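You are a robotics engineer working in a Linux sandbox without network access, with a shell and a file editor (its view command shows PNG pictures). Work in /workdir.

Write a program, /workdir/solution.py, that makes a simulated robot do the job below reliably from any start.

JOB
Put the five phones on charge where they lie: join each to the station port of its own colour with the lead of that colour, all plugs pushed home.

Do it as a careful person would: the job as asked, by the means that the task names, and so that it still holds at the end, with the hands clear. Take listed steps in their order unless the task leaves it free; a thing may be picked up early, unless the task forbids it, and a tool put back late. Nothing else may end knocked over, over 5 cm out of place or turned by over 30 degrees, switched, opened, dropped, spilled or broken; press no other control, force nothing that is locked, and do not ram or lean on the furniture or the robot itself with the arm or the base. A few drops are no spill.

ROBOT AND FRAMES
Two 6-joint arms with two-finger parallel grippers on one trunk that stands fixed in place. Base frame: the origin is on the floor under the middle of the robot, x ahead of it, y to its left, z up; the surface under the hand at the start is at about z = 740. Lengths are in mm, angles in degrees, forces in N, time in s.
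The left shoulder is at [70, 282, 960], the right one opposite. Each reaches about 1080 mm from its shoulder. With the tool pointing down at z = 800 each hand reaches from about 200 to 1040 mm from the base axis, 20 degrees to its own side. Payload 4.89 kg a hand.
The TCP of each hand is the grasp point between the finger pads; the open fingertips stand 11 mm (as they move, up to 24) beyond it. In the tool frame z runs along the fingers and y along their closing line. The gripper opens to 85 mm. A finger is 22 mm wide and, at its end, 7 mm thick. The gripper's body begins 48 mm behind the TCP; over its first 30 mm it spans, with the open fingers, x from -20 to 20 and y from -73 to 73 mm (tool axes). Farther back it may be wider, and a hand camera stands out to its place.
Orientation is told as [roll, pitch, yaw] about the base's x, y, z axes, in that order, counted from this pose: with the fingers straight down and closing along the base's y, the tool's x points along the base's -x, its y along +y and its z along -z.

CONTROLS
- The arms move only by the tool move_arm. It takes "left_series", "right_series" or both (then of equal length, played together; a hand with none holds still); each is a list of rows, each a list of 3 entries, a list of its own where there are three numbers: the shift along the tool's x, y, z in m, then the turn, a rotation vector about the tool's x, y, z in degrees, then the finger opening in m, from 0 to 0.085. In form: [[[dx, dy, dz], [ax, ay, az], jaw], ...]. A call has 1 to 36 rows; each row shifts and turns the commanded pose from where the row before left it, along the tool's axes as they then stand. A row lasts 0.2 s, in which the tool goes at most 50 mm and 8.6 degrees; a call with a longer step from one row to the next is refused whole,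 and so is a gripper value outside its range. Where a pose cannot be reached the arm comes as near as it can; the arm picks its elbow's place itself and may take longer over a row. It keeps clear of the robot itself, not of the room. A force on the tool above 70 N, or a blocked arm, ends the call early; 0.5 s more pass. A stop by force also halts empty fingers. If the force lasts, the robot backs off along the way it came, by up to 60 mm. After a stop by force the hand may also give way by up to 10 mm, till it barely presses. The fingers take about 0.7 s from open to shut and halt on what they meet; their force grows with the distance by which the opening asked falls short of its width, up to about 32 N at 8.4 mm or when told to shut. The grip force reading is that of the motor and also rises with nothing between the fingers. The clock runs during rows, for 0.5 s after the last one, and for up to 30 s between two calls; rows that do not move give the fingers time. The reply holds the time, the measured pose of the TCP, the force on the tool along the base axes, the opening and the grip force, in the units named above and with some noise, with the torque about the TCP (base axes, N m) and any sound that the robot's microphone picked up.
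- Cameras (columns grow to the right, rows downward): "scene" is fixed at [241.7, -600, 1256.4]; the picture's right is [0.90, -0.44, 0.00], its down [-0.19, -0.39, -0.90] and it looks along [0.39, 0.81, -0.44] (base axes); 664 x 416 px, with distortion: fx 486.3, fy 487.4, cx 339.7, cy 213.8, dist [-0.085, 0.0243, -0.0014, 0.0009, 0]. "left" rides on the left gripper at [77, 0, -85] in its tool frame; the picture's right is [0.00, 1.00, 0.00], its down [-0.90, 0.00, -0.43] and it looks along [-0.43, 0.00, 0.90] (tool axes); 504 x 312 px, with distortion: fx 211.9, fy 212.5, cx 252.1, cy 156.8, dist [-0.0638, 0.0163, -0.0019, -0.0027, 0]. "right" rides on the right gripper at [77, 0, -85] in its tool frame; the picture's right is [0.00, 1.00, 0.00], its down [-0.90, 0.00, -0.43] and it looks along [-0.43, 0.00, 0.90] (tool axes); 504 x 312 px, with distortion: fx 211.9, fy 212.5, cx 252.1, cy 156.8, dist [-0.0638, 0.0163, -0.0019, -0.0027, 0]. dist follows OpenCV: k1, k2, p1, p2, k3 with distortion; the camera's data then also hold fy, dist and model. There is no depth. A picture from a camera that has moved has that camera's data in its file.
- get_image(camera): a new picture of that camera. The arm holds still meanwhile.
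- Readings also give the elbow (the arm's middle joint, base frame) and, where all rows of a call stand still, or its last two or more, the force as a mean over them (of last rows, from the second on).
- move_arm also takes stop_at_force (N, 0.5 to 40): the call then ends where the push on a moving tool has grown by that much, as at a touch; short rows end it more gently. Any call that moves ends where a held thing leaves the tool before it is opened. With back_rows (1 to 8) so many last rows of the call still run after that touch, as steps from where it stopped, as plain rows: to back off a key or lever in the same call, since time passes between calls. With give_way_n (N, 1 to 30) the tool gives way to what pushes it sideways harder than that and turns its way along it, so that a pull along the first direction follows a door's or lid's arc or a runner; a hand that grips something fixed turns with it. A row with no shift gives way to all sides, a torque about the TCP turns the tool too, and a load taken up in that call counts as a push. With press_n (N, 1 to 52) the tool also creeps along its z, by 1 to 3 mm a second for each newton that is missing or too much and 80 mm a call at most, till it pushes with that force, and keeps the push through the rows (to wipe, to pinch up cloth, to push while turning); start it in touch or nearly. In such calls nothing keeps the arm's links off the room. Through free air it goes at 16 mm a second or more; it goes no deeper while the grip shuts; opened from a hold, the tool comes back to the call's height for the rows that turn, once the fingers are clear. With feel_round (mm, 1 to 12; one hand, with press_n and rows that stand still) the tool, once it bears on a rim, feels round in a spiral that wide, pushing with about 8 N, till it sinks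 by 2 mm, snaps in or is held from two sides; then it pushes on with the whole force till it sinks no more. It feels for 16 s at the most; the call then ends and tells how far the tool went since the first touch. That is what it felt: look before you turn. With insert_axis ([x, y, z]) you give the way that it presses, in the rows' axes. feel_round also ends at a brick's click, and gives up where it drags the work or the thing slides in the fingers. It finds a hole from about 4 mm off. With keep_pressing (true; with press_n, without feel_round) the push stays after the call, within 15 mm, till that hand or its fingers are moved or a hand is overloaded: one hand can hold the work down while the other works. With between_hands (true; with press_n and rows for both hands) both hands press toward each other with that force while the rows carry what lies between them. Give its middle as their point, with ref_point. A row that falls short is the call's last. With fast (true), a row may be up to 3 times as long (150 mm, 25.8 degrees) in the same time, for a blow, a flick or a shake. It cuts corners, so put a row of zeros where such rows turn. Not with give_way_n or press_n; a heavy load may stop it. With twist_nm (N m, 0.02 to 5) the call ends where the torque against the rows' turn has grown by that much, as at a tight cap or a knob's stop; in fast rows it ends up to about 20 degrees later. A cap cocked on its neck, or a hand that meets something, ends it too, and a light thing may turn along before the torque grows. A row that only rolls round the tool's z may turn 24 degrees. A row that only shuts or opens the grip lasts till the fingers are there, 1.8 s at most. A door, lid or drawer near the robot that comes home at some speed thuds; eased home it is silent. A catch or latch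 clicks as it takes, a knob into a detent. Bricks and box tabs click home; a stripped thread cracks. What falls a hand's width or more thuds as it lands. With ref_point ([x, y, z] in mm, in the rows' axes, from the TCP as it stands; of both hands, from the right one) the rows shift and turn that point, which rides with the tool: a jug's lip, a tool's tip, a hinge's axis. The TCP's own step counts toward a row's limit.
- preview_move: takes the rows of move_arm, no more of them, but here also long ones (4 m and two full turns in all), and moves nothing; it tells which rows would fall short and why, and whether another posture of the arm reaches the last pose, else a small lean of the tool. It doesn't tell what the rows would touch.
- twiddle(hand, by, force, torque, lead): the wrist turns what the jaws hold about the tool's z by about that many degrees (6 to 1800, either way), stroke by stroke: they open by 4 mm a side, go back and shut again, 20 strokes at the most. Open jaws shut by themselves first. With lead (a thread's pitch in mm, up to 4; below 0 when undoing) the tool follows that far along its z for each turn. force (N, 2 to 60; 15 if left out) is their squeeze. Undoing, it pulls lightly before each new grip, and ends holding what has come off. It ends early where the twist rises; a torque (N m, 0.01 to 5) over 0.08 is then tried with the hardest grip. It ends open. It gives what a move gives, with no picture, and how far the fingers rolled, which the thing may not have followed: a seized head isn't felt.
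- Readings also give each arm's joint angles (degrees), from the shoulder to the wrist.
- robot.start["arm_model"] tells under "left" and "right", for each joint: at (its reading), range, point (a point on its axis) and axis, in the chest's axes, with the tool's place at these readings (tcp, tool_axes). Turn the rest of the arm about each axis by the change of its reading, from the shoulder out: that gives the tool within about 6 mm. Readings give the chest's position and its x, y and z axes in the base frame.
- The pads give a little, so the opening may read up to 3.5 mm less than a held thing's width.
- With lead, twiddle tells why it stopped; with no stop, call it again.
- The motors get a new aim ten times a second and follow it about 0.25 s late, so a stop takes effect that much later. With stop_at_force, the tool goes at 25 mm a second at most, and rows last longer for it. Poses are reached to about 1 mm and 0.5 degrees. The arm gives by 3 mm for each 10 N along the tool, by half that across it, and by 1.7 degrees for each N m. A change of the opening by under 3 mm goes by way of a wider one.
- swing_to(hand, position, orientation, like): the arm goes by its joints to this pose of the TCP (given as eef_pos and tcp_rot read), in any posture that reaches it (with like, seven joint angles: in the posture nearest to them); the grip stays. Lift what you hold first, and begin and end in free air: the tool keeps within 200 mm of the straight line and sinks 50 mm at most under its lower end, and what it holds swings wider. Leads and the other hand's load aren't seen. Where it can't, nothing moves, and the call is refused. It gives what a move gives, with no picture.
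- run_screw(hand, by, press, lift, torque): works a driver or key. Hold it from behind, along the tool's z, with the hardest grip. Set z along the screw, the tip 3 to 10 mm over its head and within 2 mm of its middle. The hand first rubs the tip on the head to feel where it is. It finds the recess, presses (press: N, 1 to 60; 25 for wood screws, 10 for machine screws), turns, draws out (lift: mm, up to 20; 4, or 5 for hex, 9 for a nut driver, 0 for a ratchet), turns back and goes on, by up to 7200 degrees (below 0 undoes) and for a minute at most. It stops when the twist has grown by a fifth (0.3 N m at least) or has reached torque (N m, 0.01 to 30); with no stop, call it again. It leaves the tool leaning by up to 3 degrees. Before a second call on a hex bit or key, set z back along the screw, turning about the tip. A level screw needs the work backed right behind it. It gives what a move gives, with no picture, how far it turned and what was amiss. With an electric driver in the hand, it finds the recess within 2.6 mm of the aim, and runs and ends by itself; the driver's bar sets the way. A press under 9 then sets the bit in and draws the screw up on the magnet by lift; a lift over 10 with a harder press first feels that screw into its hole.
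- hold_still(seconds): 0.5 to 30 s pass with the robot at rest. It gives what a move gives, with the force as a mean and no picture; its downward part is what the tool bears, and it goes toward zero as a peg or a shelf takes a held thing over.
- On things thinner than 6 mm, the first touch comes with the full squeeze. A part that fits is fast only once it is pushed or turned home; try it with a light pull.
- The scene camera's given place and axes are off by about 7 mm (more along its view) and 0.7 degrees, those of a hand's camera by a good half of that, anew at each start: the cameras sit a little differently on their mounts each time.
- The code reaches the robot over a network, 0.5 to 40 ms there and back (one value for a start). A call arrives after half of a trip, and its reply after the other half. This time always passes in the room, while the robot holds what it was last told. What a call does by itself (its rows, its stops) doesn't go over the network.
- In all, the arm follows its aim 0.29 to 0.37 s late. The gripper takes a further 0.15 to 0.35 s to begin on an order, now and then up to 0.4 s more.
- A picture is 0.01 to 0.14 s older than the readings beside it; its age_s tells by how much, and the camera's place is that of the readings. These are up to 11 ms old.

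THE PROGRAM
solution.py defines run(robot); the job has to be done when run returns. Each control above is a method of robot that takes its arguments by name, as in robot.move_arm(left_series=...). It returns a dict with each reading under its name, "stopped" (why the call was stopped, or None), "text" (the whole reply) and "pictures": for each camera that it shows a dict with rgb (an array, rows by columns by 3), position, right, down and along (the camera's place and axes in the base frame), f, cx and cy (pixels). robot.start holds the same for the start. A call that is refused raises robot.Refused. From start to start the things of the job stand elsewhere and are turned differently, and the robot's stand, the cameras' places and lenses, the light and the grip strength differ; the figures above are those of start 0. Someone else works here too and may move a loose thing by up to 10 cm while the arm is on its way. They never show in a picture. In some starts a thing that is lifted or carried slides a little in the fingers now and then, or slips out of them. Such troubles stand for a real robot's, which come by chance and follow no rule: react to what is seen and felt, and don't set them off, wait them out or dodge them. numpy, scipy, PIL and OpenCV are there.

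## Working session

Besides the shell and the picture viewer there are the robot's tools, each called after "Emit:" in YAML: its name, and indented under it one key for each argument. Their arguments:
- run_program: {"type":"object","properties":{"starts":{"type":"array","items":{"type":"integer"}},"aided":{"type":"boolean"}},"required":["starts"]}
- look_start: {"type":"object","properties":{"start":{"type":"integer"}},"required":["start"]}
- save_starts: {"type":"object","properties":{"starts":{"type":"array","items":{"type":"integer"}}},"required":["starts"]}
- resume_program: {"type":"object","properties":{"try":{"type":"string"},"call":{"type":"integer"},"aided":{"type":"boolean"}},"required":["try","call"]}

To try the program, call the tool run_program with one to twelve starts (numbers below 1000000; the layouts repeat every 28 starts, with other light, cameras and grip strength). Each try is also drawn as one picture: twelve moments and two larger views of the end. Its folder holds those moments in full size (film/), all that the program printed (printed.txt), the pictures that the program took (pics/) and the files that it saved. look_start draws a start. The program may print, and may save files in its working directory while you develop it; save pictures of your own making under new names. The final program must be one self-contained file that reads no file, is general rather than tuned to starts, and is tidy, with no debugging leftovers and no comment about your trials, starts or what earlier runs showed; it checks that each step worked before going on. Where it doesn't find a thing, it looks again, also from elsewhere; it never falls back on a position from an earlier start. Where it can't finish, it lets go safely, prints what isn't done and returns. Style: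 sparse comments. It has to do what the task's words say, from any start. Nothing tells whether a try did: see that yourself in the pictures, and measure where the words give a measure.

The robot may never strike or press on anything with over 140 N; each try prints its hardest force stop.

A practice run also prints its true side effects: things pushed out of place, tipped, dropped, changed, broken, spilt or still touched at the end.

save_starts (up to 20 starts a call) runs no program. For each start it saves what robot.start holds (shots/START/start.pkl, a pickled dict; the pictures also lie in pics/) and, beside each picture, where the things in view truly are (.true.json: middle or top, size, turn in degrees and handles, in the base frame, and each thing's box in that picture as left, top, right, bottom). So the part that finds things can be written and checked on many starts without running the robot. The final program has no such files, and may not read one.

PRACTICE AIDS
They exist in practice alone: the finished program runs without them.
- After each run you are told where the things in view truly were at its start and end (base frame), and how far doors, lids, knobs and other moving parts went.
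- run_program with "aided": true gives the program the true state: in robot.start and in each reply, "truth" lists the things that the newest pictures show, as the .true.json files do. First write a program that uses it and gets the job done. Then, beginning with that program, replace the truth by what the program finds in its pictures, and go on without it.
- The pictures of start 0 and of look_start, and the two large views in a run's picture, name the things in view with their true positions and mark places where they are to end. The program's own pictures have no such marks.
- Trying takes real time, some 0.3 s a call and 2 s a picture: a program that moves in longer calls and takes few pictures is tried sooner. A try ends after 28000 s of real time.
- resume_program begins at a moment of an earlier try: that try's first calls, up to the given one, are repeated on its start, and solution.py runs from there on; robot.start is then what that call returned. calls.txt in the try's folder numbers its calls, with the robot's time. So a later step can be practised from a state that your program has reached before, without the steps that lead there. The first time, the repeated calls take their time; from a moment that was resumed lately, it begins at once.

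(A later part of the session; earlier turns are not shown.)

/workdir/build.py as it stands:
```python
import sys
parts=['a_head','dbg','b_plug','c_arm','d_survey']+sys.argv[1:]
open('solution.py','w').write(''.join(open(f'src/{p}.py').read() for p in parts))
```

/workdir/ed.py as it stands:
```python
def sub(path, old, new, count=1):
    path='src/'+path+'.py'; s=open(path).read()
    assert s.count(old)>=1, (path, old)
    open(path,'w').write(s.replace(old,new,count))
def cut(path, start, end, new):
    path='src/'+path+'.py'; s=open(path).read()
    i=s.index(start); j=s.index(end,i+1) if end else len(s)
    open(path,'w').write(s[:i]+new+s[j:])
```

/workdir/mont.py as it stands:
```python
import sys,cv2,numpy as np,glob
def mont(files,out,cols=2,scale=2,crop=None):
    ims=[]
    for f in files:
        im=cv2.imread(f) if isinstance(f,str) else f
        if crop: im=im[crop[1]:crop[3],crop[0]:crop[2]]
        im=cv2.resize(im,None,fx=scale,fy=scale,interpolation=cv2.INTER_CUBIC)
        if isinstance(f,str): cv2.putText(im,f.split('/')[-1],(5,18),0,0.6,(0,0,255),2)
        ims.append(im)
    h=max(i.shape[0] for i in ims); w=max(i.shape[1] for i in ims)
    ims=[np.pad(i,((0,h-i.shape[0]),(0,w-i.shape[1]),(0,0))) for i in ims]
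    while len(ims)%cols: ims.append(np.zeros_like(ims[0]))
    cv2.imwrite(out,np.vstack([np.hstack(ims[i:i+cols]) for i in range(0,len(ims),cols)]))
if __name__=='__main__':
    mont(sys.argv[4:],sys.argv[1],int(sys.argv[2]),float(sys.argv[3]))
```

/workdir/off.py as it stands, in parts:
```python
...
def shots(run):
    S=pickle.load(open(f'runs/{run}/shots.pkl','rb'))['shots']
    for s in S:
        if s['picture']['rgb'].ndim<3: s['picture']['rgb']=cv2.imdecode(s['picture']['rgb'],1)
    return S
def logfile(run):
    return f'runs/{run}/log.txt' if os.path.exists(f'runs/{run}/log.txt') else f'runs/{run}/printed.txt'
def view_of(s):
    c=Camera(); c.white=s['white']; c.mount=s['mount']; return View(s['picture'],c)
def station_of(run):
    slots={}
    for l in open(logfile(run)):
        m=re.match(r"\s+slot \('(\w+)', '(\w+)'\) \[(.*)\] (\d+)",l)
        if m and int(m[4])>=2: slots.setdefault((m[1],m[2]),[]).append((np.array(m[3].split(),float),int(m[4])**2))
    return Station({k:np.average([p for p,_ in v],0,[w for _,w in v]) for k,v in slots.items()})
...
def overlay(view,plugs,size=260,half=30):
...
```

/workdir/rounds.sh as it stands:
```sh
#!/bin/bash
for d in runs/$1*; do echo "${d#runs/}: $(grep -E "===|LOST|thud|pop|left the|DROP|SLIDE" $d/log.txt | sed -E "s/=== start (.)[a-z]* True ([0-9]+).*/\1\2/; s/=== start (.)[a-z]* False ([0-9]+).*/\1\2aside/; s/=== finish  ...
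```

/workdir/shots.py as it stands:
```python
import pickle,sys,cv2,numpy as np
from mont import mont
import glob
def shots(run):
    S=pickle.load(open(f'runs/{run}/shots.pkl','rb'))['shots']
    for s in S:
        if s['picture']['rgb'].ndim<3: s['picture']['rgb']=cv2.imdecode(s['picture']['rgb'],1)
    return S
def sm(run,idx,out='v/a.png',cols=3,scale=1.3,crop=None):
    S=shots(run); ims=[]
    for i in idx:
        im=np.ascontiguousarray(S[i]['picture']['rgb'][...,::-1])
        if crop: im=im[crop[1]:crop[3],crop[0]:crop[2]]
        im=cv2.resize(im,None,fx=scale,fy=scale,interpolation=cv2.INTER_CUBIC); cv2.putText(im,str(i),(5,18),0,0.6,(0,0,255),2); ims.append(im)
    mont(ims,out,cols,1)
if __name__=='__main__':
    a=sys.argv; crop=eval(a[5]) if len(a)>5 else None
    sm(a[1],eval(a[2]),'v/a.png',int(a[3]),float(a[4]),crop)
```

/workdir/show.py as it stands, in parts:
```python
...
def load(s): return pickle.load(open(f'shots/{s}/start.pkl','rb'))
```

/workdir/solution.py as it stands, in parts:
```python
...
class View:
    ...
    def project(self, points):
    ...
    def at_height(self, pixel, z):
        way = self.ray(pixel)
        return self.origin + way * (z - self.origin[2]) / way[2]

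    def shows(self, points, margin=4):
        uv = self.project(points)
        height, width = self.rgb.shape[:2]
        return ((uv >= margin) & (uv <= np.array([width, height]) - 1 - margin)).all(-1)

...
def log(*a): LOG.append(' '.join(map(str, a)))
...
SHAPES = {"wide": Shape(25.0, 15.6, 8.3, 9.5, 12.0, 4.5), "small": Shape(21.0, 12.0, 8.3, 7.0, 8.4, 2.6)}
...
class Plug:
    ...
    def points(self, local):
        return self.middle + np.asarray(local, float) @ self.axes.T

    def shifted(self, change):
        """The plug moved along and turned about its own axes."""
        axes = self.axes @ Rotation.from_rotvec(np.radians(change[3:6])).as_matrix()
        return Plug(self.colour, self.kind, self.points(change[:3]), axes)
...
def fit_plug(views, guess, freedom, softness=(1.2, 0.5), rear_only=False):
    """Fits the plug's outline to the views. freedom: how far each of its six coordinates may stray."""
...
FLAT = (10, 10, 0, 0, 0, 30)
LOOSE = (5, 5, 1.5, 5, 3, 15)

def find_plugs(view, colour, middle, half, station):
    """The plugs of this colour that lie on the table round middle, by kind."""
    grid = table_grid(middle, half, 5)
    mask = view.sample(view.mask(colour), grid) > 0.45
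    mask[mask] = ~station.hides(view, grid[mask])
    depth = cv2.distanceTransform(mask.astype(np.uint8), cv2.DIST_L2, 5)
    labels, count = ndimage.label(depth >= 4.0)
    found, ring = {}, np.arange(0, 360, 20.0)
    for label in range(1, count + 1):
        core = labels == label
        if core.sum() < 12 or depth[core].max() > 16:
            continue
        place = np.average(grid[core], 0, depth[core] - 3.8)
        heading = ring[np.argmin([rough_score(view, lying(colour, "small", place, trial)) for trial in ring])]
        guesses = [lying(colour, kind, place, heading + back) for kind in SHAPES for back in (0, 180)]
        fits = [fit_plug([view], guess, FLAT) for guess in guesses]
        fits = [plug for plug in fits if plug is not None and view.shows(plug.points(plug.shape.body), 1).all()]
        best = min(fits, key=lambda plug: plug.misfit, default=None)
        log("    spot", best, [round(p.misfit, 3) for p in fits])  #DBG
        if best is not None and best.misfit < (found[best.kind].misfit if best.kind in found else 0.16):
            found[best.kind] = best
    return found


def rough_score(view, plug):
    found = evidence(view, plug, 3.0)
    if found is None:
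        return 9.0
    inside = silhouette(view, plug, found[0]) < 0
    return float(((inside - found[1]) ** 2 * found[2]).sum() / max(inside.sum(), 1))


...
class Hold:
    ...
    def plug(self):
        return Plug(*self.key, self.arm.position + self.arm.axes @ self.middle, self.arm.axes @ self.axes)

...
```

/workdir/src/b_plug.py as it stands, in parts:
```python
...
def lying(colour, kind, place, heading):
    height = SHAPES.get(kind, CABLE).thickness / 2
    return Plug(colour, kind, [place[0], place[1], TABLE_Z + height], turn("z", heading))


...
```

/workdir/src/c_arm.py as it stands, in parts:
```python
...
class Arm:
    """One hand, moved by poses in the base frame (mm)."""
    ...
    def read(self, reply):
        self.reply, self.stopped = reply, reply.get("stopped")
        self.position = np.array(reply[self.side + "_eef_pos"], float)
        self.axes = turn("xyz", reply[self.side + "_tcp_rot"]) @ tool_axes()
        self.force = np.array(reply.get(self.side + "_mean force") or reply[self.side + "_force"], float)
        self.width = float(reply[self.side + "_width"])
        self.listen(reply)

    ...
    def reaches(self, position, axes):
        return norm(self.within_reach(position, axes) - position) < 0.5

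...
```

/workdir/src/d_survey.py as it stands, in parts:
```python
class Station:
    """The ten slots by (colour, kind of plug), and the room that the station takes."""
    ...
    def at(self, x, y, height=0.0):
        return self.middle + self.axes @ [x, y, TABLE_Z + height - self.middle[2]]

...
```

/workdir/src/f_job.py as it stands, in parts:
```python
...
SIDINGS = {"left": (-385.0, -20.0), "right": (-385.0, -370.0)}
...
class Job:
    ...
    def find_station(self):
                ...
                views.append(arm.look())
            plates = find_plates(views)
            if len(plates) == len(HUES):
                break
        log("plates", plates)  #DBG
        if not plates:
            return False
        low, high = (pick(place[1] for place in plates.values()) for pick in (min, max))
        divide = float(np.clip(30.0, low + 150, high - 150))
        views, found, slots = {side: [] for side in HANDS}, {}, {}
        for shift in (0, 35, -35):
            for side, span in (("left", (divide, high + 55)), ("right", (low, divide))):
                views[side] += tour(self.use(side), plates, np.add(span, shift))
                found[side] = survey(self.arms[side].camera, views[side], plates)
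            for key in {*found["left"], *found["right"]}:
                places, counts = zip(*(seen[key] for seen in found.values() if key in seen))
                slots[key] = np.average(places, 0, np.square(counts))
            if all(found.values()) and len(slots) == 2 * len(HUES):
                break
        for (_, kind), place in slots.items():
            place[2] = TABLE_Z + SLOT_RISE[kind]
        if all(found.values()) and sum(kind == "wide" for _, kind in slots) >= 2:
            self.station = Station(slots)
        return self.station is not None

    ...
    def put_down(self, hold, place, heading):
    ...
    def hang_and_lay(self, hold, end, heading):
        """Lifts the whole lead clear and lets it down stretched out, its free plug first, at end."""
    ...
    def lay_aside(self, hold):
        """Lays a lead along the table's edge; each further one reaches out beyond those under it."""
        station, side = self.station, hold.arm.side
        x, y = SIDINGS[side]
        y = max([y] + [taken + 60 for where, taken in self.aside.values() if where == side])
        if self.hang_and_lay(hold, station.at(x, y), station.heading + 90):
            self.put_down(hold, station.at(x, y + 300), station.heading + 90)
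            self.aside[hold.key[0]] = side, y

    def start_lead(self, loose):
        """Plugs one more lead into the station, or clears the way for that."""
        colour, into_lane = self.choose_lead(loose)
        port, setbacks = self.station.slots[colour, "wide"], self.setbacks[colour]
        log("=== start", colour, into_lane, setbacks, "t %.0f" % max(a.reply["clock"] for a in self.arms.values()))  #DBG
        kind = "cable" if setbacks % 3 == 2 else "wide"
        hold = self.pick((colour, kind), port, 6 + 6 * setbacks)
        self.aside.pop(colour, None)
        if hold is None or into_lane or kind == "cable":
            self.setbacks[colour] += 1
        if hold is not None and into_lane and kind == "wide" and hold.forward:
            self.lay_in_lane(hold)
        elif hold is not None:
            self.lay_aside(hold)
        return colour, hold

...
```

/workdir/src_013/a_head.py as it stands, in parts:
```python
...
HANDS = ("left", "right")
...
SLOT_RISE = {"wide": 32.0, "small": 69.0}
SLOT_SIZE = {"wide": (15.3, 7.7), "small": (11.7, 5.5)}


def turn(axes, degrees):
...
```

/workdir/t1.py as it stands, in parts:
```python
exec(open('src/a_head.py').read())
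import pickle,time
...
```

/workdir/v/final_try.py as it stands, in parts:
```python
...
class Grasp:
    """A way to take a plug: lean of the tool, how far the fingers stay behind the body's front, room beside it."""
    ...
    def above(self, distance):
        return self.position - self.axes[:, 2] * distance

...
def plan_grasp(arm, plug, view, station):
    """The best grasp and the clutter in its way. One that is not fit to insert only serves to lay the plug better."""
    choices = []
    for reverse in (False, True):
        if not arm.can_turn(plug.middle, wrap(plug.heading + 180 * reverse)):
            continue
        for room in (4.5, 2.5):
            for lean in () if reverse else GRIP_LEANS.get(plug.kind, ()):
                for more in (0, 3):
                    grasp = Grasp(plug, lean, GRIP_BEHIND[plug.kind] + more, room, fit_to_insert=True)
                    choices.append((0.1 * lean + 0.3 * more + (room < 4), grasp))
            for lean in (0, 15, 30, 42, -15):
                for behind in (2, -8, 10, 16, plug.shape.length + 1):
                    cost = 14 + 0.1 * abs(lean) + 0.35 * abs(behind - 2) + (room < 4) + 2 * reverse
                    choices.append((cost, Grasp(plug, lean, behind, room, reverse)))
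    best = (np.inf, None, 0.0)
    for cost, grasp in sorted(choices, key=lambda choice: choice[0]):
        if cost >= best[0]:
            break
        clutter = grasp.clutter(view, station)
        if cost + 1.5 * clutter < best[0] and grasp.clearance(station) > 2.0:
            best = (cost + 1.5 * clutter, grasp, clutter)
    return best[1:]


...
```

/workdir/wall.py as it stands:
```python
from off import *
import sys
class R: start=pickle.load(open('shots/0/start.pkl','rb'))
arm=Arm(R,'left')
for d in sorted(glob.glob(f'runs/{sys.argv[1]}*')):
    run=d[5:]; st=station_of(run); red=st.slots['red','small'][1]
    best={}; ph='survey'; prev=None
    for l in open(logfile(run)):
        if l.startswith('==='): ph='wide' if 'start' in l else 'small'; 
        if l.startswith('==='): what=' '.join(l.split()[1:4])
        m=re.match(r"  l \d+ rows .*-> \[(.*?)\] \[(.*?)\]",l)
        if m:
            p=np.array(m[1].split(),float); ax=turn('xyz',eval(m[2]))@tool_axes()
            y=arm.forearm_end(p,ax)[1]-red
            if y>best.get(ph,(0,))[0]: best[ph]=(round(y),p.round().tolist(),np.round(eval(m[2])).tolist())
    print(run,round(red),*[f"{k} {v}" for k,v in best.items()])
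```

```bash
cd /workdir; python3 - <<'E'
from ed import *
sub('a_head','''SLOT_SIZE = {''','''WALL_BEYOND_PORTS = 302.0
SLOT_SIZE = {''')
s=open('src/a_head.py').read()
s=s.replace('WALL_BEYOND_PORTS = 302.0\n','').replace('"small": (11.7, 5.5)}\n','"small": (11.7, 5.5)}\nWALL_BEYOND_PORTS = 302.0\n'); open('src/a_head.py','w').write(s)
sub('f_job','''        divide = float(''','''        self.arms["left"].wall = high + WALL_BEYOND_PORTS
        divide = float(''')
sub('f_job','''        if all(found.values()) and sum(kind == "wide" for _, kind in slots) >= 2:
            self.station = Station(slots)
''','''        ports = [place[1] for (_, kind), place in slots.items() if kind == "wide"]
        if all(found.values()) and len(ports) >= 2:
            self.station = Station(slots)
            self.arms["left"].wall = max(ports) + WALL_BEYOND_PORTS
''')
cut('f_job','''        """Lays a lead along the table's edge''','''    def start_lead''','''        """Lays a lead along the table's edge, three to a row; each reaches out beyond those under it."""
        station, side = self.station, hold.arm.side
        spot = max([0] + [taken + 1 for where, taken in self.aside.values() if where == side])
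        x, y = np.add(SIDINGS[side], [60 * (spot // 3 % 2), 60 * (spot % 3)])
        if self.hang_and_lay(hold, station.at(x, y), station.heading + 90):
            self.put_down(hold, station.at(x, y + 300), station.heading + 90)
            self.aside[hold.key[0]] = side, spot

''')
sub('e_grasp','''            break
        clutter = grasp''','''            break
        if not all(arm.reaches(grasp.above(height), grasp.axes) for height in (0, 85)):
            continue
        clutter = grasp''')
E
python3 build.py e_grasp f_job;  python3 - <<'E'
from off import *
for d in sorted(glob.glob('runs/01[36]*')):
    run=d[5:]; st=station_of(run)
    l=[l for l in open(logfile(run)) if l.startswith('plates')][0]
    y=float(re.search(r"'yellow': array\(\[(.*?)\]",l)[1].split(',')[1])
    print(round(y-st.slots['yellow','wide'][1],1),end=' ')
# would any earlier grasp now count as out of reach?
class R: start=pickle.load(open('shots/0/start.pkl','rb'))
n=0
for d in sorted(glob.glob('runs/01[2346]*')):
    run=d[5:]; st=station_of(run); arms={s[0]:Arm(R,s) for s in HANDS}; arms['l'].wall=st.slots['yellow','wide'][1]+302
    g=None
    for l in open(logfile(run)):
        m=re.match(r"grasp <(\w+) (\w+) \[(.*)\] h(\S+) .*> (\(.*\))",l)
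        if m: g=Grasp(lying(m[1],m[2],np.array(m[3].split(),float),float(m[4])),*eval(m[5])); t=l
        m=re.match(r"  ([lr]) \d+ rows",l)
        if m and g:
            n+=1
            r=[arms[m[1]].reaches(g.above(h),g.axes) for h in (0,38,85)]
            if not all(r): print('\n',run,m[1],r,t[:110],end='')
            g=None
print(n)
E
```

```text
4.7 -13.2 0.4 -1.3 -1.6 -3.8 2.2 5.0 -7.8 2.2 4.0 -1.9 4.7 -2.0 -6.1 -1.9 6.2 -3.3 
 014_start1 l [False, False, True] grasp <yellow wide [426.5 513.2 744.2] h50.1 p0.0 r0.0 m0.012> (10, 8.0, 4.5, False, True) 0.0

 016_start17 l [False, False, True] grasp <green wide [491.9 561.5 744.2] h32.9 p0.0 r0.0 m0.015> (10, 8.0, 4.5, False, True) 0.0
453
```

```bash
cd /workdir; python3 - <<'E'
from ed import *
sub('f_job','''            self.put_down(hold, station.at(x, y + 300), station.heading + 90)
''','''            self.put_down(hold, station.at(x, y + (245 if hold.key[1] == "cable" else 300)), station.heading + 90)
''')
E
sed -i 's/|DROP|SLIDE/|DROP|SLIDE|leant|blocked/g' rounds.sh; python3 final.py v/final_try.py; python3 build.py e_grasp f_job h_test; python3 -c "import solution; print('ok')"
```

```text
unused ['run', '__init__', '_']
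undefined []
1384 lines; long: []
ok
```

Emit:
run_program:
  starts: [17,1,14,19]
  aided: true

```text
start 17: the program ran to its end; ended at 884 s after 447 calls; force stops 0; side effects: none; picture: runs/017_start17/film.png
truly, at the start (base frame, mm): red charging lead middle [720.0, 376.0, 742.0]; small red plug middle [806.0, 414.0, 744.0], turned -82.0 degrees; wide red plug middle [812.0, 361.0, 744.0], turned -82.0 degrees; green charging lead middle [750.0, 277.0, 742.0]; small green plug middle [834.0, 320.0, 744.0], turned -80.0 degrees; wide green plug middle [843.0, 267.0, 744.0], turned -80.0 degrees; yellow charging lead middle [714.0, 126.0, 742.0]; small yellow plug middle [784.0, 189.0, 744.0], turned -64.0 degrees; wide yellow plug middle [807.0, 140.0, 744.0], turned -64.0 degrees; orange charging lead middle [638.0, 75.0, 743.0]; small orange plug middle [725.0, 114.0, 745.0], turned -82.0 degrees; wide orange plug middle [730.0, 60.0, 744.0], turned -82.0 degrees; blue charging lead middle [758.0, -25.0, 742.0]; small blue plug middle [850.0, -8.0, 744.0], turned -95.0 degrees; wide blue plug middle [844.0, -61.0, 744.0], turned -95.0 degrees; red cased phone middle [938.0, 404.0, 809.0], turned -90.0 degrees
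truly, at the end (base frame, mm): red charging lead middle [777.0, 310.0, 772.0]; small red plug middle [849.0, 404.0, 809.0], turned -90.0 degrees; wide red plug middle [857.0, 218.0, 773.0], turned -90.0 degrees; green charging lead middle [767.0, 123.0, 768.0]; small green plug middle [848.0, 156.0, 809.0], turned -90.0 degrees; wide green plug middle [857.0, 94.0, 772.0], turned -90.0 degrees; yellow charging lead middle [778.0, 309.0, 767.0]; small yellow plug middle [848.0, 279.0, 809.0], turned -90.0 degrees; wide yellow plug middle [857.0, 342.0, 772.0], turned -90.0 degrees; orange charging lead middle [778.0, -62.0, 768.0]; small orange plug middle [848.0, -93.0, 809.0], turned -90.0 degrees; wide orange plug middle [857.0, -30.0, 772.0], turned -90.0 degrees; blue charging lead middle [776.0, -62.0, 770.0]; small blue plug middle [848.0, 32.0, 808.0], turned -90.0 degrees; purple phone body middle [763.0, -379.0, 754.0], turned -92.0 degrees; press pad middle [763.0, -531.0, 752.0], turned -88.0 degrees
All five phones are on charge.

start 1: the program ran to its end; ended at 727 s after 354 calls; force stops 0; side effects: none; picture: runs/017_start1/film.png
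truly, at the start (base frame, mm): red charging lead middle [672.0, 344.0, 742.0]; small red plug middle [762.0, 371.0, 744.0], turned -90.0 degrees; wide red plug middle [762.0, 317.0, 744.0], turned -90.0 degrees; green charging lead middle [687.0, 217.0, 742.0]; small green plug middle [775.0, 252.0, 744.0], turned -84.0 degrees; wide green plug middle [779.0, 198.0, 744.0], turned -84.0 degrees; yellow charging lead middle [654.0, 126.0, 742.0]; small yellow plug middle [748.0, 132.0, 744.0], turned -103.0 degrees; wide yellow plug middle [735.0, 79.0, 744.0], turned -103.0 degrees; orange charging lead middle [679.0, 6.0, 742.0]; small orange plug middle [770.0, -16.0, 744.0], turned -120.0 degrees; wide orange plug middle [743.0, -62.0, 744.0], turned -120.0 degrees; blue charging lead middle [711.0, -143.0, 742.0]; small blue plug middle [802.0, -168.0, 744.0], turned -122.0 degrees; wide blue plug middle [772.0, -214.0, 744.0], turned -122.0 degrees; orange cased phone middle [887.0, -142.0, 809.0], turned -90.0 degrees
truly, at the end (base frame, mm): red charging lead middle [726.0, 260.0, 773.0]; small red plug middle [798.0, 353.0, 809.0], turned -90.0 degrees; wide red plug middle [807.0, 168.0, 772.0], turned -90.0 degrees; green charging lead middle [717.0, 75.0, 767.0]; small green plug middle [798.0, 106.0, 809.0], turned -90.0 degrees; wide green plug middle [807.0, 44.0, 771.0], turned -90.0 degrees; yellow charging lead middle [727.0, 258.0, 768.0]; small yellow plug middle [798.0, 230.0, 809.0], turned -90.0 degrees; wide yellow plug middle [807.0, 292.0, 772.0], turned -90.0 degrees; orange charging lead middle [726.0, -110.0, 767.0]; small orange plug middle [797.0, -142.0, 807.0], turned -93.0 degrees; wide orange plug middle [807.0, -80.0,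 772.0], turned -90.0 degrees; blue charging lead middle [726.0, -112.0, 771.0]; small blue plug middle [798.0, -18.0, 809.0], turned -90.0 degrees; wide blue plug middle [807.0, -204.0, 772.0], turned -90.0 degrees; purple phone body middle [713.0, -429.0, 754.0], turned -92.0 degrees
All five phones are on charge.

start 14: the program ran to its end; ended at 903 s after 459 calls; force stops 0; side effects: none; picture: runs/017_start14/film.png
truly, at the start (base frame, mm): red charging lead middle [688.0, 403.0, 742.0]; small red plug middle [781.0, 385.0, 744.0], turned -117.0 degrees; wide red plug middle [755.0, 337.0, 744.0], turned -117.0 degrees; green charging lead middle [625.0, 217.0, 742.0]; small green plug middle [719.0, 211.0, 744.0], turned -110.0 degrees; wide green plug middle [700.0, 161.0, 744.0], turned -110.0 degrees; yellow charging lead middle [688.0, 184.0, 744.0]; small yellow plug middle [775.0, 215.0, 744.0], turned -87.0 degrees; wide yellow plug middle [777.0, 161.0, 744.0], turned -87.0 degrees; orange charging lead middle [630.0, 42.0, 742.0]; small orange plug middle [716.0, 80.0, 744.0], turned -83.0 degrees; wide orange plug middle [722.0, 27.0, 744.0], turned -83.0 degrees; blue charging lead middle [629.0, -160.0, 742.0]; small blue plug middle [706.0, -107.0, 744.0], turned -71.0 degrees; wide blue plug middle [723.0, -158.0, 744.0], turned -71.0 degrees; red cased phone middle [887.0, 354.0, 809.0], turned -90.0 degrees
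truly, at the end (base frame, mm): red charging lead middle [403.0, 237.0, 745.0]; wide red plug middle [446.0, 305.0, 755.0], turned 130.0 degrees; green charging lead middle [717.0, 77.0, 769.0]; small green plug middle [798.0, 106.0, 809.0], turned -90.0 degrees; wide green plug middle [807.0, 44.0, 772.0], turned -90.0 degrees; yellow charging lead middle [725.0, 257.0, 773.0]; small yellow plug middle [798.0, 230.0, 809.0], turned -90.0 degrees; wide yellow plug middle [807.0, 292.0, 772.0], turned -90.0 degrees; orange charging lead middle [727.0, -111.0, 768.0]; small orange plug middle [798.0, -142.0, 809.0], turned -90.0 degrees; wide orange plug middle [807.0, -80.0, 772.0], turned -90.0 degrees; blue charging lead middle [726.0, -112.0, 770.0]; small blue plug middle [798.0, -19.0, 807.0], turned -88.0 degrees; wide blue plug middle [807.0, -204.0, 772.0], turned -90.0 degrees; purple phone body middle [713.0, -429.0, 754.0], turned -92.0 degrees; press pad middle [713.0, -581.0, 752.0], turned -88.0 degrees
Not plugged in: wide red plug, small red plug

start 19: the program ran to its end; ended at 1212 s after 604 calls; force stops 0; side effects: none; picture: runs/017_start19/film.png
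truly, at the start (base frame, mm): red charging lead middle [583.0, 297.0, 742.0]; small red plug middle [674.0, 321.0, 744.0], turned -91.0 degrees; wide red plug middle [672.0, 267.0, 744.0], turned -91.0 degrees; green charging lead middle [692.0, 164.0, 742.0]; small green plug middle [774.0, 212.0, 744.0], turned -76.0 degrees; wide green plug middle [786.0, 159.0, 744.0], turned -76.0 degrees; yellow charging lead middle [622.0, 32.0, 743.0]; small yellow plug middle [699.0, 86.0, 744.0], turned -71.0 degrees; wide yellow plug middle [715.0, 35.0, 745.0], turned -72.0 degrees; orange charging lead middle [702.0, 28.0, 742.0]; small orange plug middle [794.0, 6.0, 744.0], turned -120.0 degrees; wide orange plug middle [767.0, -40.0, 744.0], turned -120.0 degrees; blue charging lead middle [705.0, -138.0, 742.0]; small blue plug middle [799.0, -142.0, 744.0], turned -109.0 degrees; wide blue plug middle [781.0, -193.0, 744.0], turned -109.0 degrees; orange cased phone middle [887.0, -142.0, 809.0], turned -90.0 degrees
truly, at the end (base frame, mm): red charging lead middle [727.0, 261.0, 770.0]; small red plug middle [798.0, 354.0, 809.0], turned -90.0 degrees; wide red plug middle [807.0, 168.0, 772.0], turned -90.0 degrees; green charging lead middle [717.0, 74.0, 767.0]; small green plug middle [798.0, 106.0, 808.0], turned -90.0 degrees; wide green plug middle [807.0, 44.0, 773.0], turned -90.0 degrees; yellow charging lead middle [727.0, 261.0, 769.0]; small yellow plug middle [798.0, 230.0, 809.0], turned -90.0 degrees; wide yellow plug middle [807.0, 292.0, 772.0], turned -90.0 degrees; orange charging lead middle [734.0, -123.0, 777.0]; small orange plug middle [798.0, -142.0, 809.0], turned -90.0 degrees; wide orange plug middle [807.0, -80.0, 772.0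], turned 90.0 degrees; blue charging lead middle [730.0, -111.0, 766.0]; small blue plug middle [798.0, -18.0, 809.0], turned -90.0 degrees; wide blue plug middle [807.0, -204.0, 772.0], turned -90.0 degrees; purple phone body middle [713.0, -429.0, 754.0], turned -92.0 degrees
All five phones are on charge.
```

```bash
cd /workdir; ./rounds.sh 017; python3 wall.py 017 | sed 's/\.0//g; s/, /,/g'; grep -E "===|grasp|gripped|close|cable|LOST|DROP|shot" runs/017_start14/log.txt | cut -c1-130 | awk '/shot/{printf "%s ", $2; next} {print}' | awk '/=== start red/{p=1} /=== (start [ygob]|finish)/{p=0} p' | head -60
```

```text
017_start1: b0 o0 y0aside g0 [DROP] [LOST] g1 [SLIDE] r2 y0 y1 y2 [DROP] [LOST] y3 r3 y4 Ys0 [SLIDE] Rs0 [SLIDE] Gs0 Os0 Bs0 
017_start14: b0 [DROP] [thud] [LOST] b1 o0 r0aside y2 g0 r0 r1 r2 [DROP] [thud] [LOST] r3 y3 r4 y4 r5 r6 r7 r8 r9 r10 Ys0 Gs0 [SLIDE] Os0 Bs0 
017_start17: b0 y0aside g0aside r0aside o2 r0 g0 y0 [DROP] [thud] [LOST] y1 y2 [DROP] [thud] [LOST] y3 o3 [LOST] o4 Ys0 [SLIDE] Rs0 Gs0 Gs1 [SLIDE] Gs2 Os0 [SLIDE] Bs0 
017_start19: g0aside r0 [DROP] [thud] [LOST] y0 r1 [DROP] [thud] [LOST] o0aside g0 b2 o0 o1 o2 r2 r3 [SLIDE] o3 b3 o4 o5 o6 o7 o8 o9 Ys0 Rs0 Gs0 [SLIDE] Os0 Bs0 [SLIDE] Bs1 
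017_start1 354 survey (149,[499,398,1029],[-0,-0,-0]) wide (151,[500,402,1029],[0,-0,0]) small (153,[613,393,846],[0,10,0])
017_start14 354 survey (150,[500,400,1031],[-0,-0,-0]) wide (165,[699,389,1104],[0,-10,-28]) small (152,[610,390,847],[-0,11,0])
017_start17 404 survey (107,[803,289,870],[-34,-26,16]) wide (172,[543,490,847],[0,11,0]) small (145,[663,442,844],[0,11,0])
017_start19 354 survey (161,[752,297,870],[-34,-26,16]) wide (153,[500,404,1032],[-0,-0,-0]) small (152,[609,392,848],[0,11,0])
30 31 32 === start red False 0 t 198
33 grasp <red wide [754.3 337.2 744.2] h-27.3 p0.0 r0.0 m0.011> (10, 8.0, 4.5, False, True) 0.0
34 close <red wide [754.2 337.2 745.3] h-27.6 p-4.1 r-1.1 m0.011> over 0.2
gripped 16.5 short -0.5
42 === start red True 0 t 310
43 grasp <red wide [433.  321.1 744.2] h98.6 p0.0 r0.0 m0.025> (0, 26.0, 2.5, False, False) 13.5
44 === start red True 1 t 319
45 grasp <red wide [433.1 320.9 744.2] h98.7 p0.0 r0.0 m0.023> (0, 26.0, 2.5, False, False) 13.5
46 === start red True 2 t 328
47     cable {'cable': <red cable [436.6 290.9 742. ] h100.0 p0.0 r0.0 m0.000>} 6.029925372672599
grasp <red cable [436.6 290.9 742. ] h100.0 p0.0 r0.0 m0.000> (0, 2, 4.5, False, False) 0.0
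gripped 5.2 short 0.4
DROP at row 5
LOST ('red', 'cable')
48 === start red True 3 t 359
49 50 51 52 grasp <red wide [450.  303.9 744.2] h118.8 p0.0 r0.0 m0.035> (30, 2, 4.5, False, False) 0.0
53 close <red wide [449.7 304.  746.1] h118.8 p7.4 r2.8 m0.178> over 0.2
60 === start red True 4 t 431
61 grasp <red wide [465.7 296.4 744.2] h109.8 p0.0 r0.0 m0.009> (0, 2, 2.5, False, False) 0.25
62 close <red wide [465.7 296.7 747.7] h109.6 p1.1 r35.4 m0.007> over 0.1
gripped 18.4 short 0.4
66 67 === start red True 5 t 502
68     cable {'cable': <red cable [500.2 263.4 742. ] h-180.0 p-0.0 r0.0 m0.000>} 11.232987136109555
grasp <red cable [500.2 263.4 742. ] h-180.0 p-0.0 r0.0 m0.000> (0, 2, 4.5, True, False) 0.0
gripped 2.7 short -0.1
=== start red True 6 t 535
69 70 71 72 73 74 75 76 77 78 === start red True 7 t 577
79 80 81 82 83 84 85 86 87 88 === start red True 8 t 618
89     cable {'cable': <red cable [425.2 213.  742. ] h-120.0 p-0.0 r0.0 m0.000>} 44.99999999999981
90     cable {'cable': <red cable [433.7 274.  742. ] h100.0 p0.0 r0.0 m0.000>} 9.840731680113867
91     cable {'cable': <red cable [433.2 271.  742. ] h100.0 p0.0 r0.0 m0.000>} 10.20000000000013
grasp <red cable [433.2 271.  742. ] h100.0 p0.0 r0.0 m0.000> (0, 2, 4.5, False, False) 0.0
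gripped 2.5 short 0.3
=== start red True 9 t 665
92 93 94 95 96 97 98 99 100 101 === start red True 10 t 707
```

```bash
cd /workdir; python3 shots.py 017_start14 "[43,52,53,68,69,79,91,92,102]" 3 1.25
```

```text
(no output)
```

View /workdir/v/a.png

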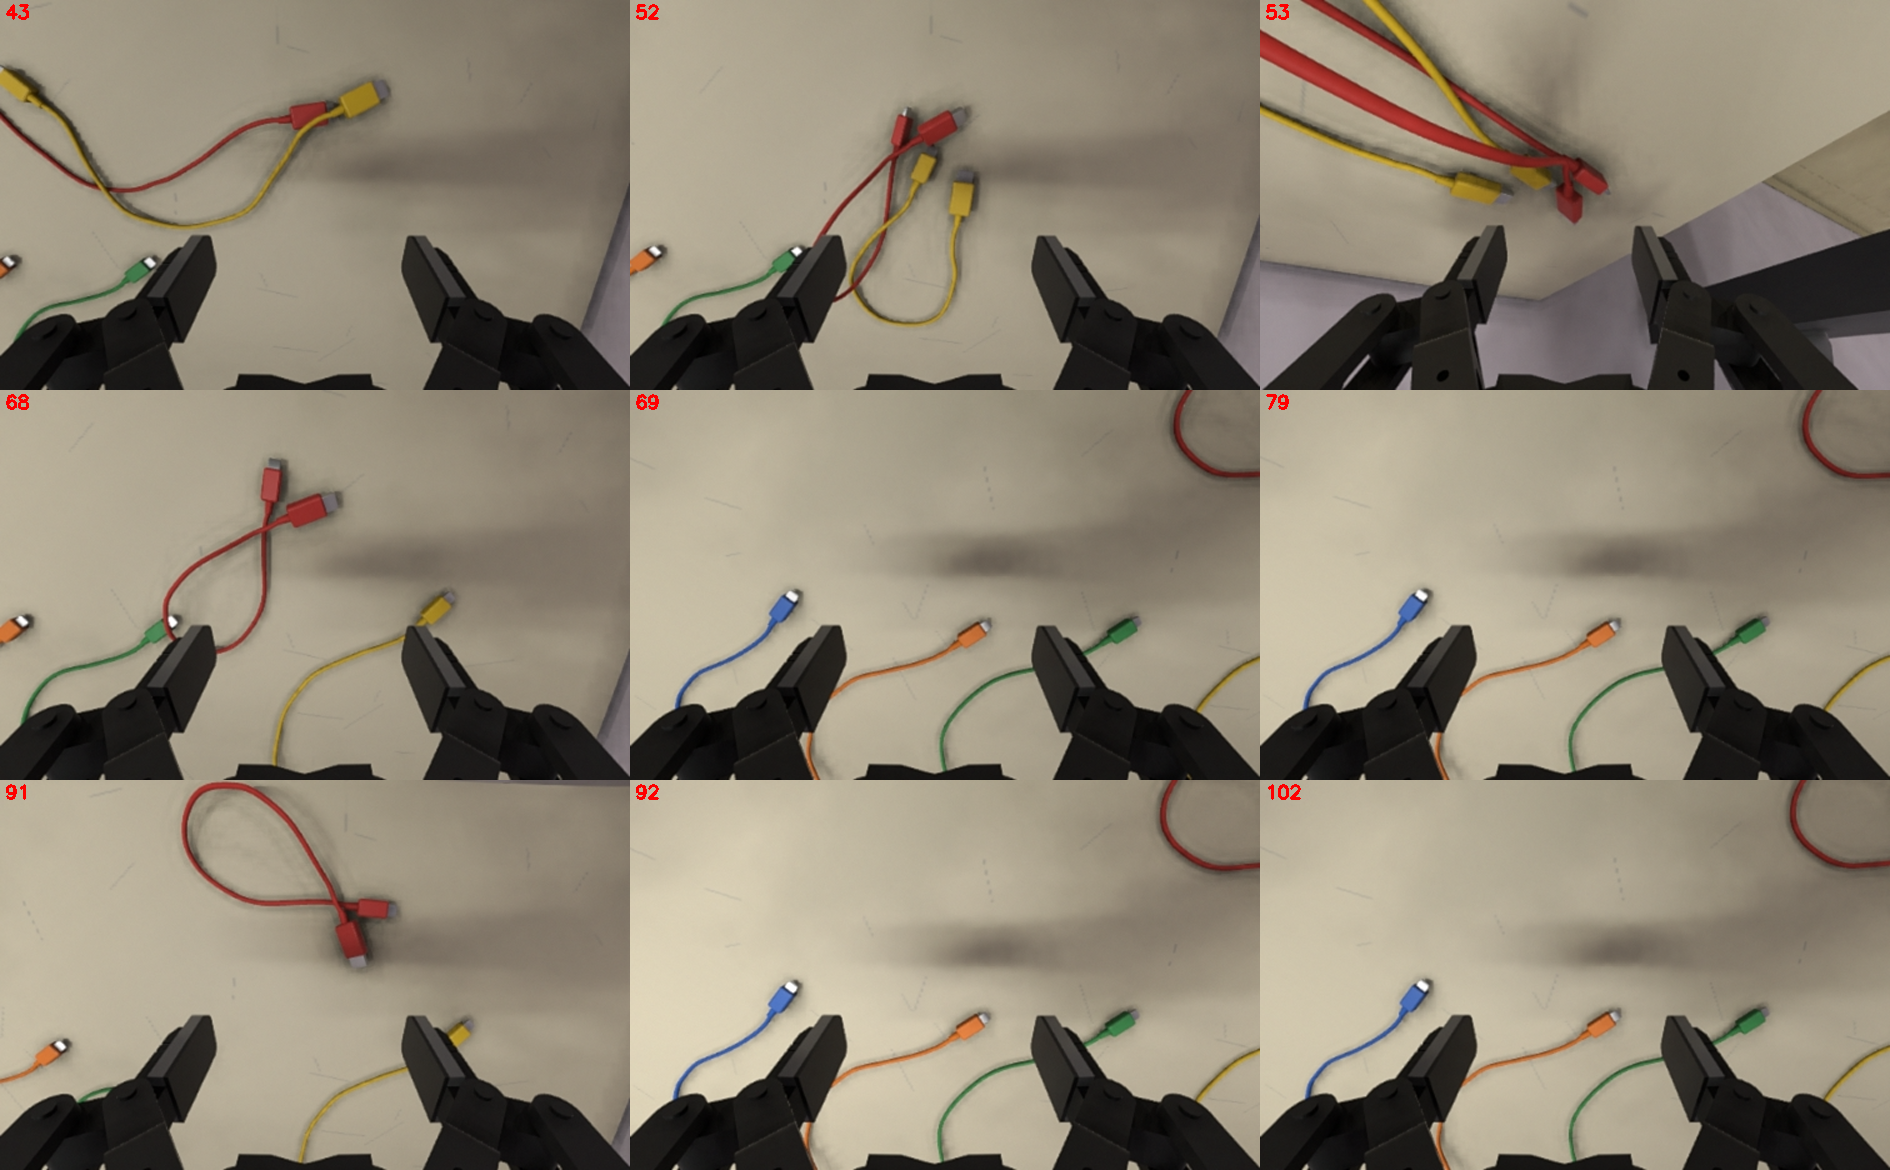

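```bash
cd /workdir; awk '/=== start red True 6/{p=1} /=== start red True 7/{p=0} p' runs/017_start14/log.txt | grep -E "shot|spot" | cut -c1-130 | tr '\n' ' '; echo;  awk '/=== start red True 9/{p=1} /=== start red True 10/{p=0} p' runs/017_start14/log.txt | grep -E "shot|spot" | cut -c1-130 | tr '\n' ' '; echo; grep -E "===|grasp|gripped|close|cable|LOST|DROP|shot" runs/017_start19/log.txt | cut -c1-130 | awk '/shot/{printf "%s ", $2; next} {print}' | awk '/=== start orange True/{p=1} /=== (start [ygrb]|finish)/{p=0} p' | head -60; grep -B12 -A3 "LOST ('orange" runs/017_start17/log.txt | cut -c1-150
```

```text
  shot 69 left    shot 70 left    shot 71 left      spot <red small [457.5 306.1 744.2] h18.2 p0.0 r0.0 m0.044> [0.186, 0.067, 0.212, 0.044]     spot None []   shot 72 right    shot 73 left    shot 74 left    shot 75 right    shot 76 left      spot <red small [456.6 310.  744.2] h18.3 p0.0 r0.0 m0.040> [0.137, 0.146, 0.04, 0.086]   shot 77 left      spot <red small [458.5 304.8 744.2] h17.9 p0.0 r0.0 m0.012> [0.075, 0.263, 0.012, 0.258]   shot 78 left  
  shot 92 left    shot 93 left    shot 94 left      spot None []   shot 95 right    shot 96 left    shot 97 left    shot 98 right    shot 99 left      spot <red small [441.1 314.8 744.2] h54.9 p0.0 r0.0 m0.044> [0.078, 0.088, 0.044, 0.099]   shot 100 left      spot <red small [437.2 309.1 744.2] h-58.4 p0.0 r0.0 m0.024> [0.261, 0.183, 0.176, 0.024]   shot 101 left  
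59 === start orange True 0 t 366
60 grasp <orange wide [433.5 -27.4 744.2] h109.6 p0.0 r0.0 m0.110> (0, 26.0, 2.5, False, False) 8.5
61 === start orange True 1 t 381
62 grasp <orange wide [433.7 -27.4 744.2] h109.6 p0.0 r0.0 m0.101> (0, 26.0, 2.5, False, False) 8.25
63 close <orange wide [433.6 -27.5 746. ] h109.3 p-10.3 r7.9 m0.075> over -1.0
gripped 6.1 short 0.4
64 === start orange True 2 t 427
65     cable {'cable': <orange cable [570.8 -11.  742. ] h140.0 p0.0 r0.0 m0.000>} 5.580322571321477
grasp <orange cable [570.8 -11.  742. ] h140.0 p0.0 r0.0 m0.000> (0, 2, 4.5, False, False) 0.0
gripped 5.3 short -0.7
78 === start orange True 3 t 591
79 grasp <orange wide [ 452.  -164.   744.2] h-110.3 p0.0 r0.0 m0.013> (10, 8.0, 4.5, False, True) 0.0
80 close <orange wide [ 452.5 -164.8  749.1] h-111.8 p-15.5 r0.7 m0.124> over 1.0
86 87 === start orange True 4 t 664
88 grasp <orange wide [ 452.8 -165.4  744.2] h-116.0 p0.0 r0.0 m0.029> (10, 8.0, 4.5, False, True) 0.0
89 close <orange wide [ 452.3 -165.5  751.1] h-114.9 p-28.0 r-2.5 m0.064> over -1.5
gripped 16.4 short -0.3
90 === start orange True 5 t 707
91     cable {'cable': <orange cable [561.3 -11.  742. ] h170.0 p0.0 r0.0 m0.000>} 5.17880295048969
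grasp <orange cable [561.3 -11.  742. ] h170.0 p0.0 r0.0 m0.000> (0, 2, 4.5, False, False) 0.0
gripped 5.2 short -0.6
=== start orange True 6 t 747
92 93 94 95 96 97 98 99 100 101 === start orange True 7 t 785
102 103 104 105 106 107 108 109 110 111 === start orange True 8 t 824
112     cable {'cable': <orange cable [ 471.6 -261.   742. ] h-110.0 p-0.0 r0.0 m0.000>} 5.51543289325512
113     cable {'cable': <orange cable [ 471.1 -264.   742. ] h-110.0 p-0.0 r0.0 m0.000>} 5.793962374748421
grasp <orange cable [ 471.1 -264.   742. ] h-110.0 p-0.0 r0.0 m0.000> (0, 2, 4.5, False, False) 0.0
gripped 5.4 short -0.5
=== start orange True 9 t 873
114 115 116 117 118 119 120 121 grasp <orange wide [426.1 -54.9 744.2] h85.5 p0.0 r0.0 m0.016> (10, 8.0, 4.5, False, True) 0.0
122 close <orange wide [426.  -54.8 747.2] h85.4 p-0.9 r20.3 m0.017> over 0.8
gripped 17.1 short -0.3
grasp <orange wide [633.6  78.6 744.2] h-18.2 p0.0 r0.0 m0.016> (0, 26.0, 4.5, False, False) 0.0
  l 7 rows  -> [610.6  86.1 799.2] [0.0, -0.1, -18.2] F[ 0.5  0.1 -0.4] w60.2 t501.9  
  shot 64 left 
close <orange wide [633.5  78.7 744.6] h-18.2 p-3.9 r0.4 m0.014> over -0.4
  l 7 rows  -> [611.7  85.7 783.6] [0.0, -0.1, -18.2] F[ 0.44 -0.22 -0.39] w24.3 t505.1  
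  l 4 rows {'stop_at_force': 4} -> [612.2  86.5 766. ] [0.0, 0.0, -18.2] F[ 0.3  0.4 -0.1] w24.3 t506.6  
  l 1 rows {'stop_at_force': 4} -> [612.2  86.4 765.2] [0.0, -0.1, -18.2] F[1.  0.5 0.8] w24.3 t507.5  
  l 3 rows  -> [612.2  86.4 765.2] [0.0, -0.1, -18.2] F[0.08 0.18 0.29] w16.7 t509.2  
gripped 16.7 short 0.4
  l 16 rows  -> [ 579.1  253.6 1108. ] [0.0, -0.1, -18.2] F[ 0.2  0.  -0.7] w16.7 t513.1  
  l 14 rows  -> [ 595.7   61.  1106.7] [0.0, -0.2, -20.1] F[-0.6 -0.7  0.4] w16.7 t516.6  
  l 17 rows  -> [778.2  -5.5 837.2] [0.0, -0.1, -20.1] F[ 0.   0.3 -0.4] w6.1 t520.7  
LOST ('orange', 'wide')
  l 2 rows  -> [760.2  -4.8 836.3] [0.0, -0.2, -20.1] F[-0.4 -0.9 -0.6] w6.1 t521.8  
  l 7 rows {'stop_at_force': 3} -> [760.9  -5.6 770. ] [0.0, -0.2, -20.1] F[-0.1 -1.  -0.6] w6.1 t525.2  
  l 2 rows  -> [760.9  -5.6 770. ] [0.0, -0.2, -20.1] F[ 0.07 -0.06  0.02] w20.0 t526.7  
```

```bash
cd /workdir; python3 - <<'E'
from ed import *
cut('b_plug','''        guesses = [lying(colour, kind, place, heading + back)''','''        log("    spot"''','''        best = identify(view, [lying(colour, kind, place, heading + back) for kind in SHAPES for back in (0, 180)])
''')
sub('b_plug','''        log("    spot", best, [round(p.misfit, 3) for p in fits])  #DBG''','''        log("    spot", best)  #DBG''')
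sub('b_plug','''def rough_score(''','''def identify(view, guesses):
    """The guess that fits best when it lies flat or, where none fits well so, when it is propped up on something."""
    fits = [plug for plug in (fit_plug([view], guess, FLAT) for guess in guesses) if plug is not None]
    if all(plug.misfit > 0.025 for plug in fits):
        for flat in list(fits):
            for pitch in (-25, 25):
                propped = flat.shifted([0, 0, 0, 0, pitch, 0])
                propped.middle = view.at_height(view.project(flat.middle), propped.middle[2] - propped.over_table)
                fits.append(fit_plug([view], propped, PROPPED))
    fits = [plug for plug in fits if plug is not None and view.shows(plug.points(plug.shape.body), 1).all()]
    return min(fits, key=lambda plug: plug.misfit * (1 + abs(plug.pitch) / 30), default=None)


def rough_score(''')
sub('b_plug','LOOSE = (5, 5, 1.5, 5, 3, 15)','PROPPED = (10, 10, 0, 10, 8, 30)\nLOOSE = (5, 5, 1.5, 5, 3, 15)')
E
python3 build.py e_grasp f_job; cat > t9.py <<'E'
from off import *
import solution,time
ims=[]
for run,col,idx in (('017_start14','red',[52,68,71,76,77,91,99,100]),('017_start19','orange',[60,93,94,95,96,97,98,99,100,101,113]),('014_start9','orange',[52,54,146,165])):
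    S=shots(run); st=station_of(run)
    for i in idx:
        v=view_of(S[i]); h=v.origin[2]-740; place=v.origin*[1,1,0]+[0,0,740]
        t=time.time(); f=find_plugs(v,col,place+st.inward*0.1*h,(0.6*h,1.1*h),st)
        if f:
            print(run,i,round(h),list(f.values()),'%.1fs'%(time.time()-t))
            for p in f.values():
                im=overlay(v,[p],200,34); cv2.putText(im,f'{i} {p.kind}',(3,14),0,0.5,(255,0,0),1); ims.append(im)
from mont import mont
mont(ims,'v/a.png',7,1)
E
python3 t9.py
```

```text
017_start14 52 206 [<red wide [450.  303.9 744.2] h118.8 p0.0 r0.0 m0.030>] 4.5s
017_start14 68 201 [<red small [448.7 270.1 744.2] h170.9 p0.0 r0.0 m0.015>, <red wide [465.6 294.5 744.2] h110.3 p0.0 r0.0 m0.008>] 1.2s
017_start14 71 256 [<red small [457.5 306.1 744.2] h17.9 p0.0 r0.0 m0.046>] 5.2s
017_start14 76 279 [<red small [448.9 304.7 748.4] h169.9 p-11.4 r45.5 m0.022>] 2.4s
017_start14 77 279 [<red small [459.1 304.7 747.7] h18.9 p-3.6 r-6.0 m0.043>] 4.1s
017_start14 91 203 [<red wide [459.7 305.2 744.2] h21.0 p0.0 r0.0 m0.051>, <red small [437.4 319.  748.4] h86.5 p-20.6 r1.1 m0.031>] 4.7s
017_start14 99 280 [<red small [437.7 306.6 748.9] h-145.4 p-25.6 r-3.3 m0.004>] 2.6s
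017_start14 100 279 [<red small [437.  309.  744.2] h-57.1 p0.0 r0.0 m0.016>] 0.8s
017_start19 60 212 [<orange wide [433.5 -27.4 744.2] h109.6 p0.0 r0.0 m0.110>] 2.6s
017_start19 94 268 [<orange small [ 458.  -292.3  747.4] h-118.7 p15.6 r9.0 m0.089>, <orange wide [447.8 -62.9 748. ] h113.0 p-4.8 r-62.1 m0.031>] 4.9s
017_start19 98 283 [<orange small [447.7 -59.2 744.2] h119.8 p0.0 r0.0 m0.061>] 4.5s
017_start19 99 287 [<orange small [447.6 -61.5 747.7] h113.6 p-11.6 r16.8 m0.063>] 2.2s
017_start19 113 211 [<orange small [451.1 -62.2 748.6] h-59.8 p0.0 r-35.4 m0.111>] 5.4s
014_start9 52 205 [<orange small [638.6 250.  744.2] h6.6 p0.0 r0.0 m0.043>] 3.1s
014_start9 54 249 [<orange small [630.7 244.2 750. ] h-128.0 p11.3 r0.2 m0.003>] 2.7s
014_start9 146 205 [<orange small [640.1 249.  744.2] h4.3 p0.0 r0.0 m0.045>] 2.8s
014_start9 165 206 [<orange small [610.9 215.  748.2] h-32.5 p-20.1 r-2.0 m0.072>, <orange wide [630.2 230.8 751.1] h-0.4 p-14.0 r-1.8 m0.015>] 9.3s
```

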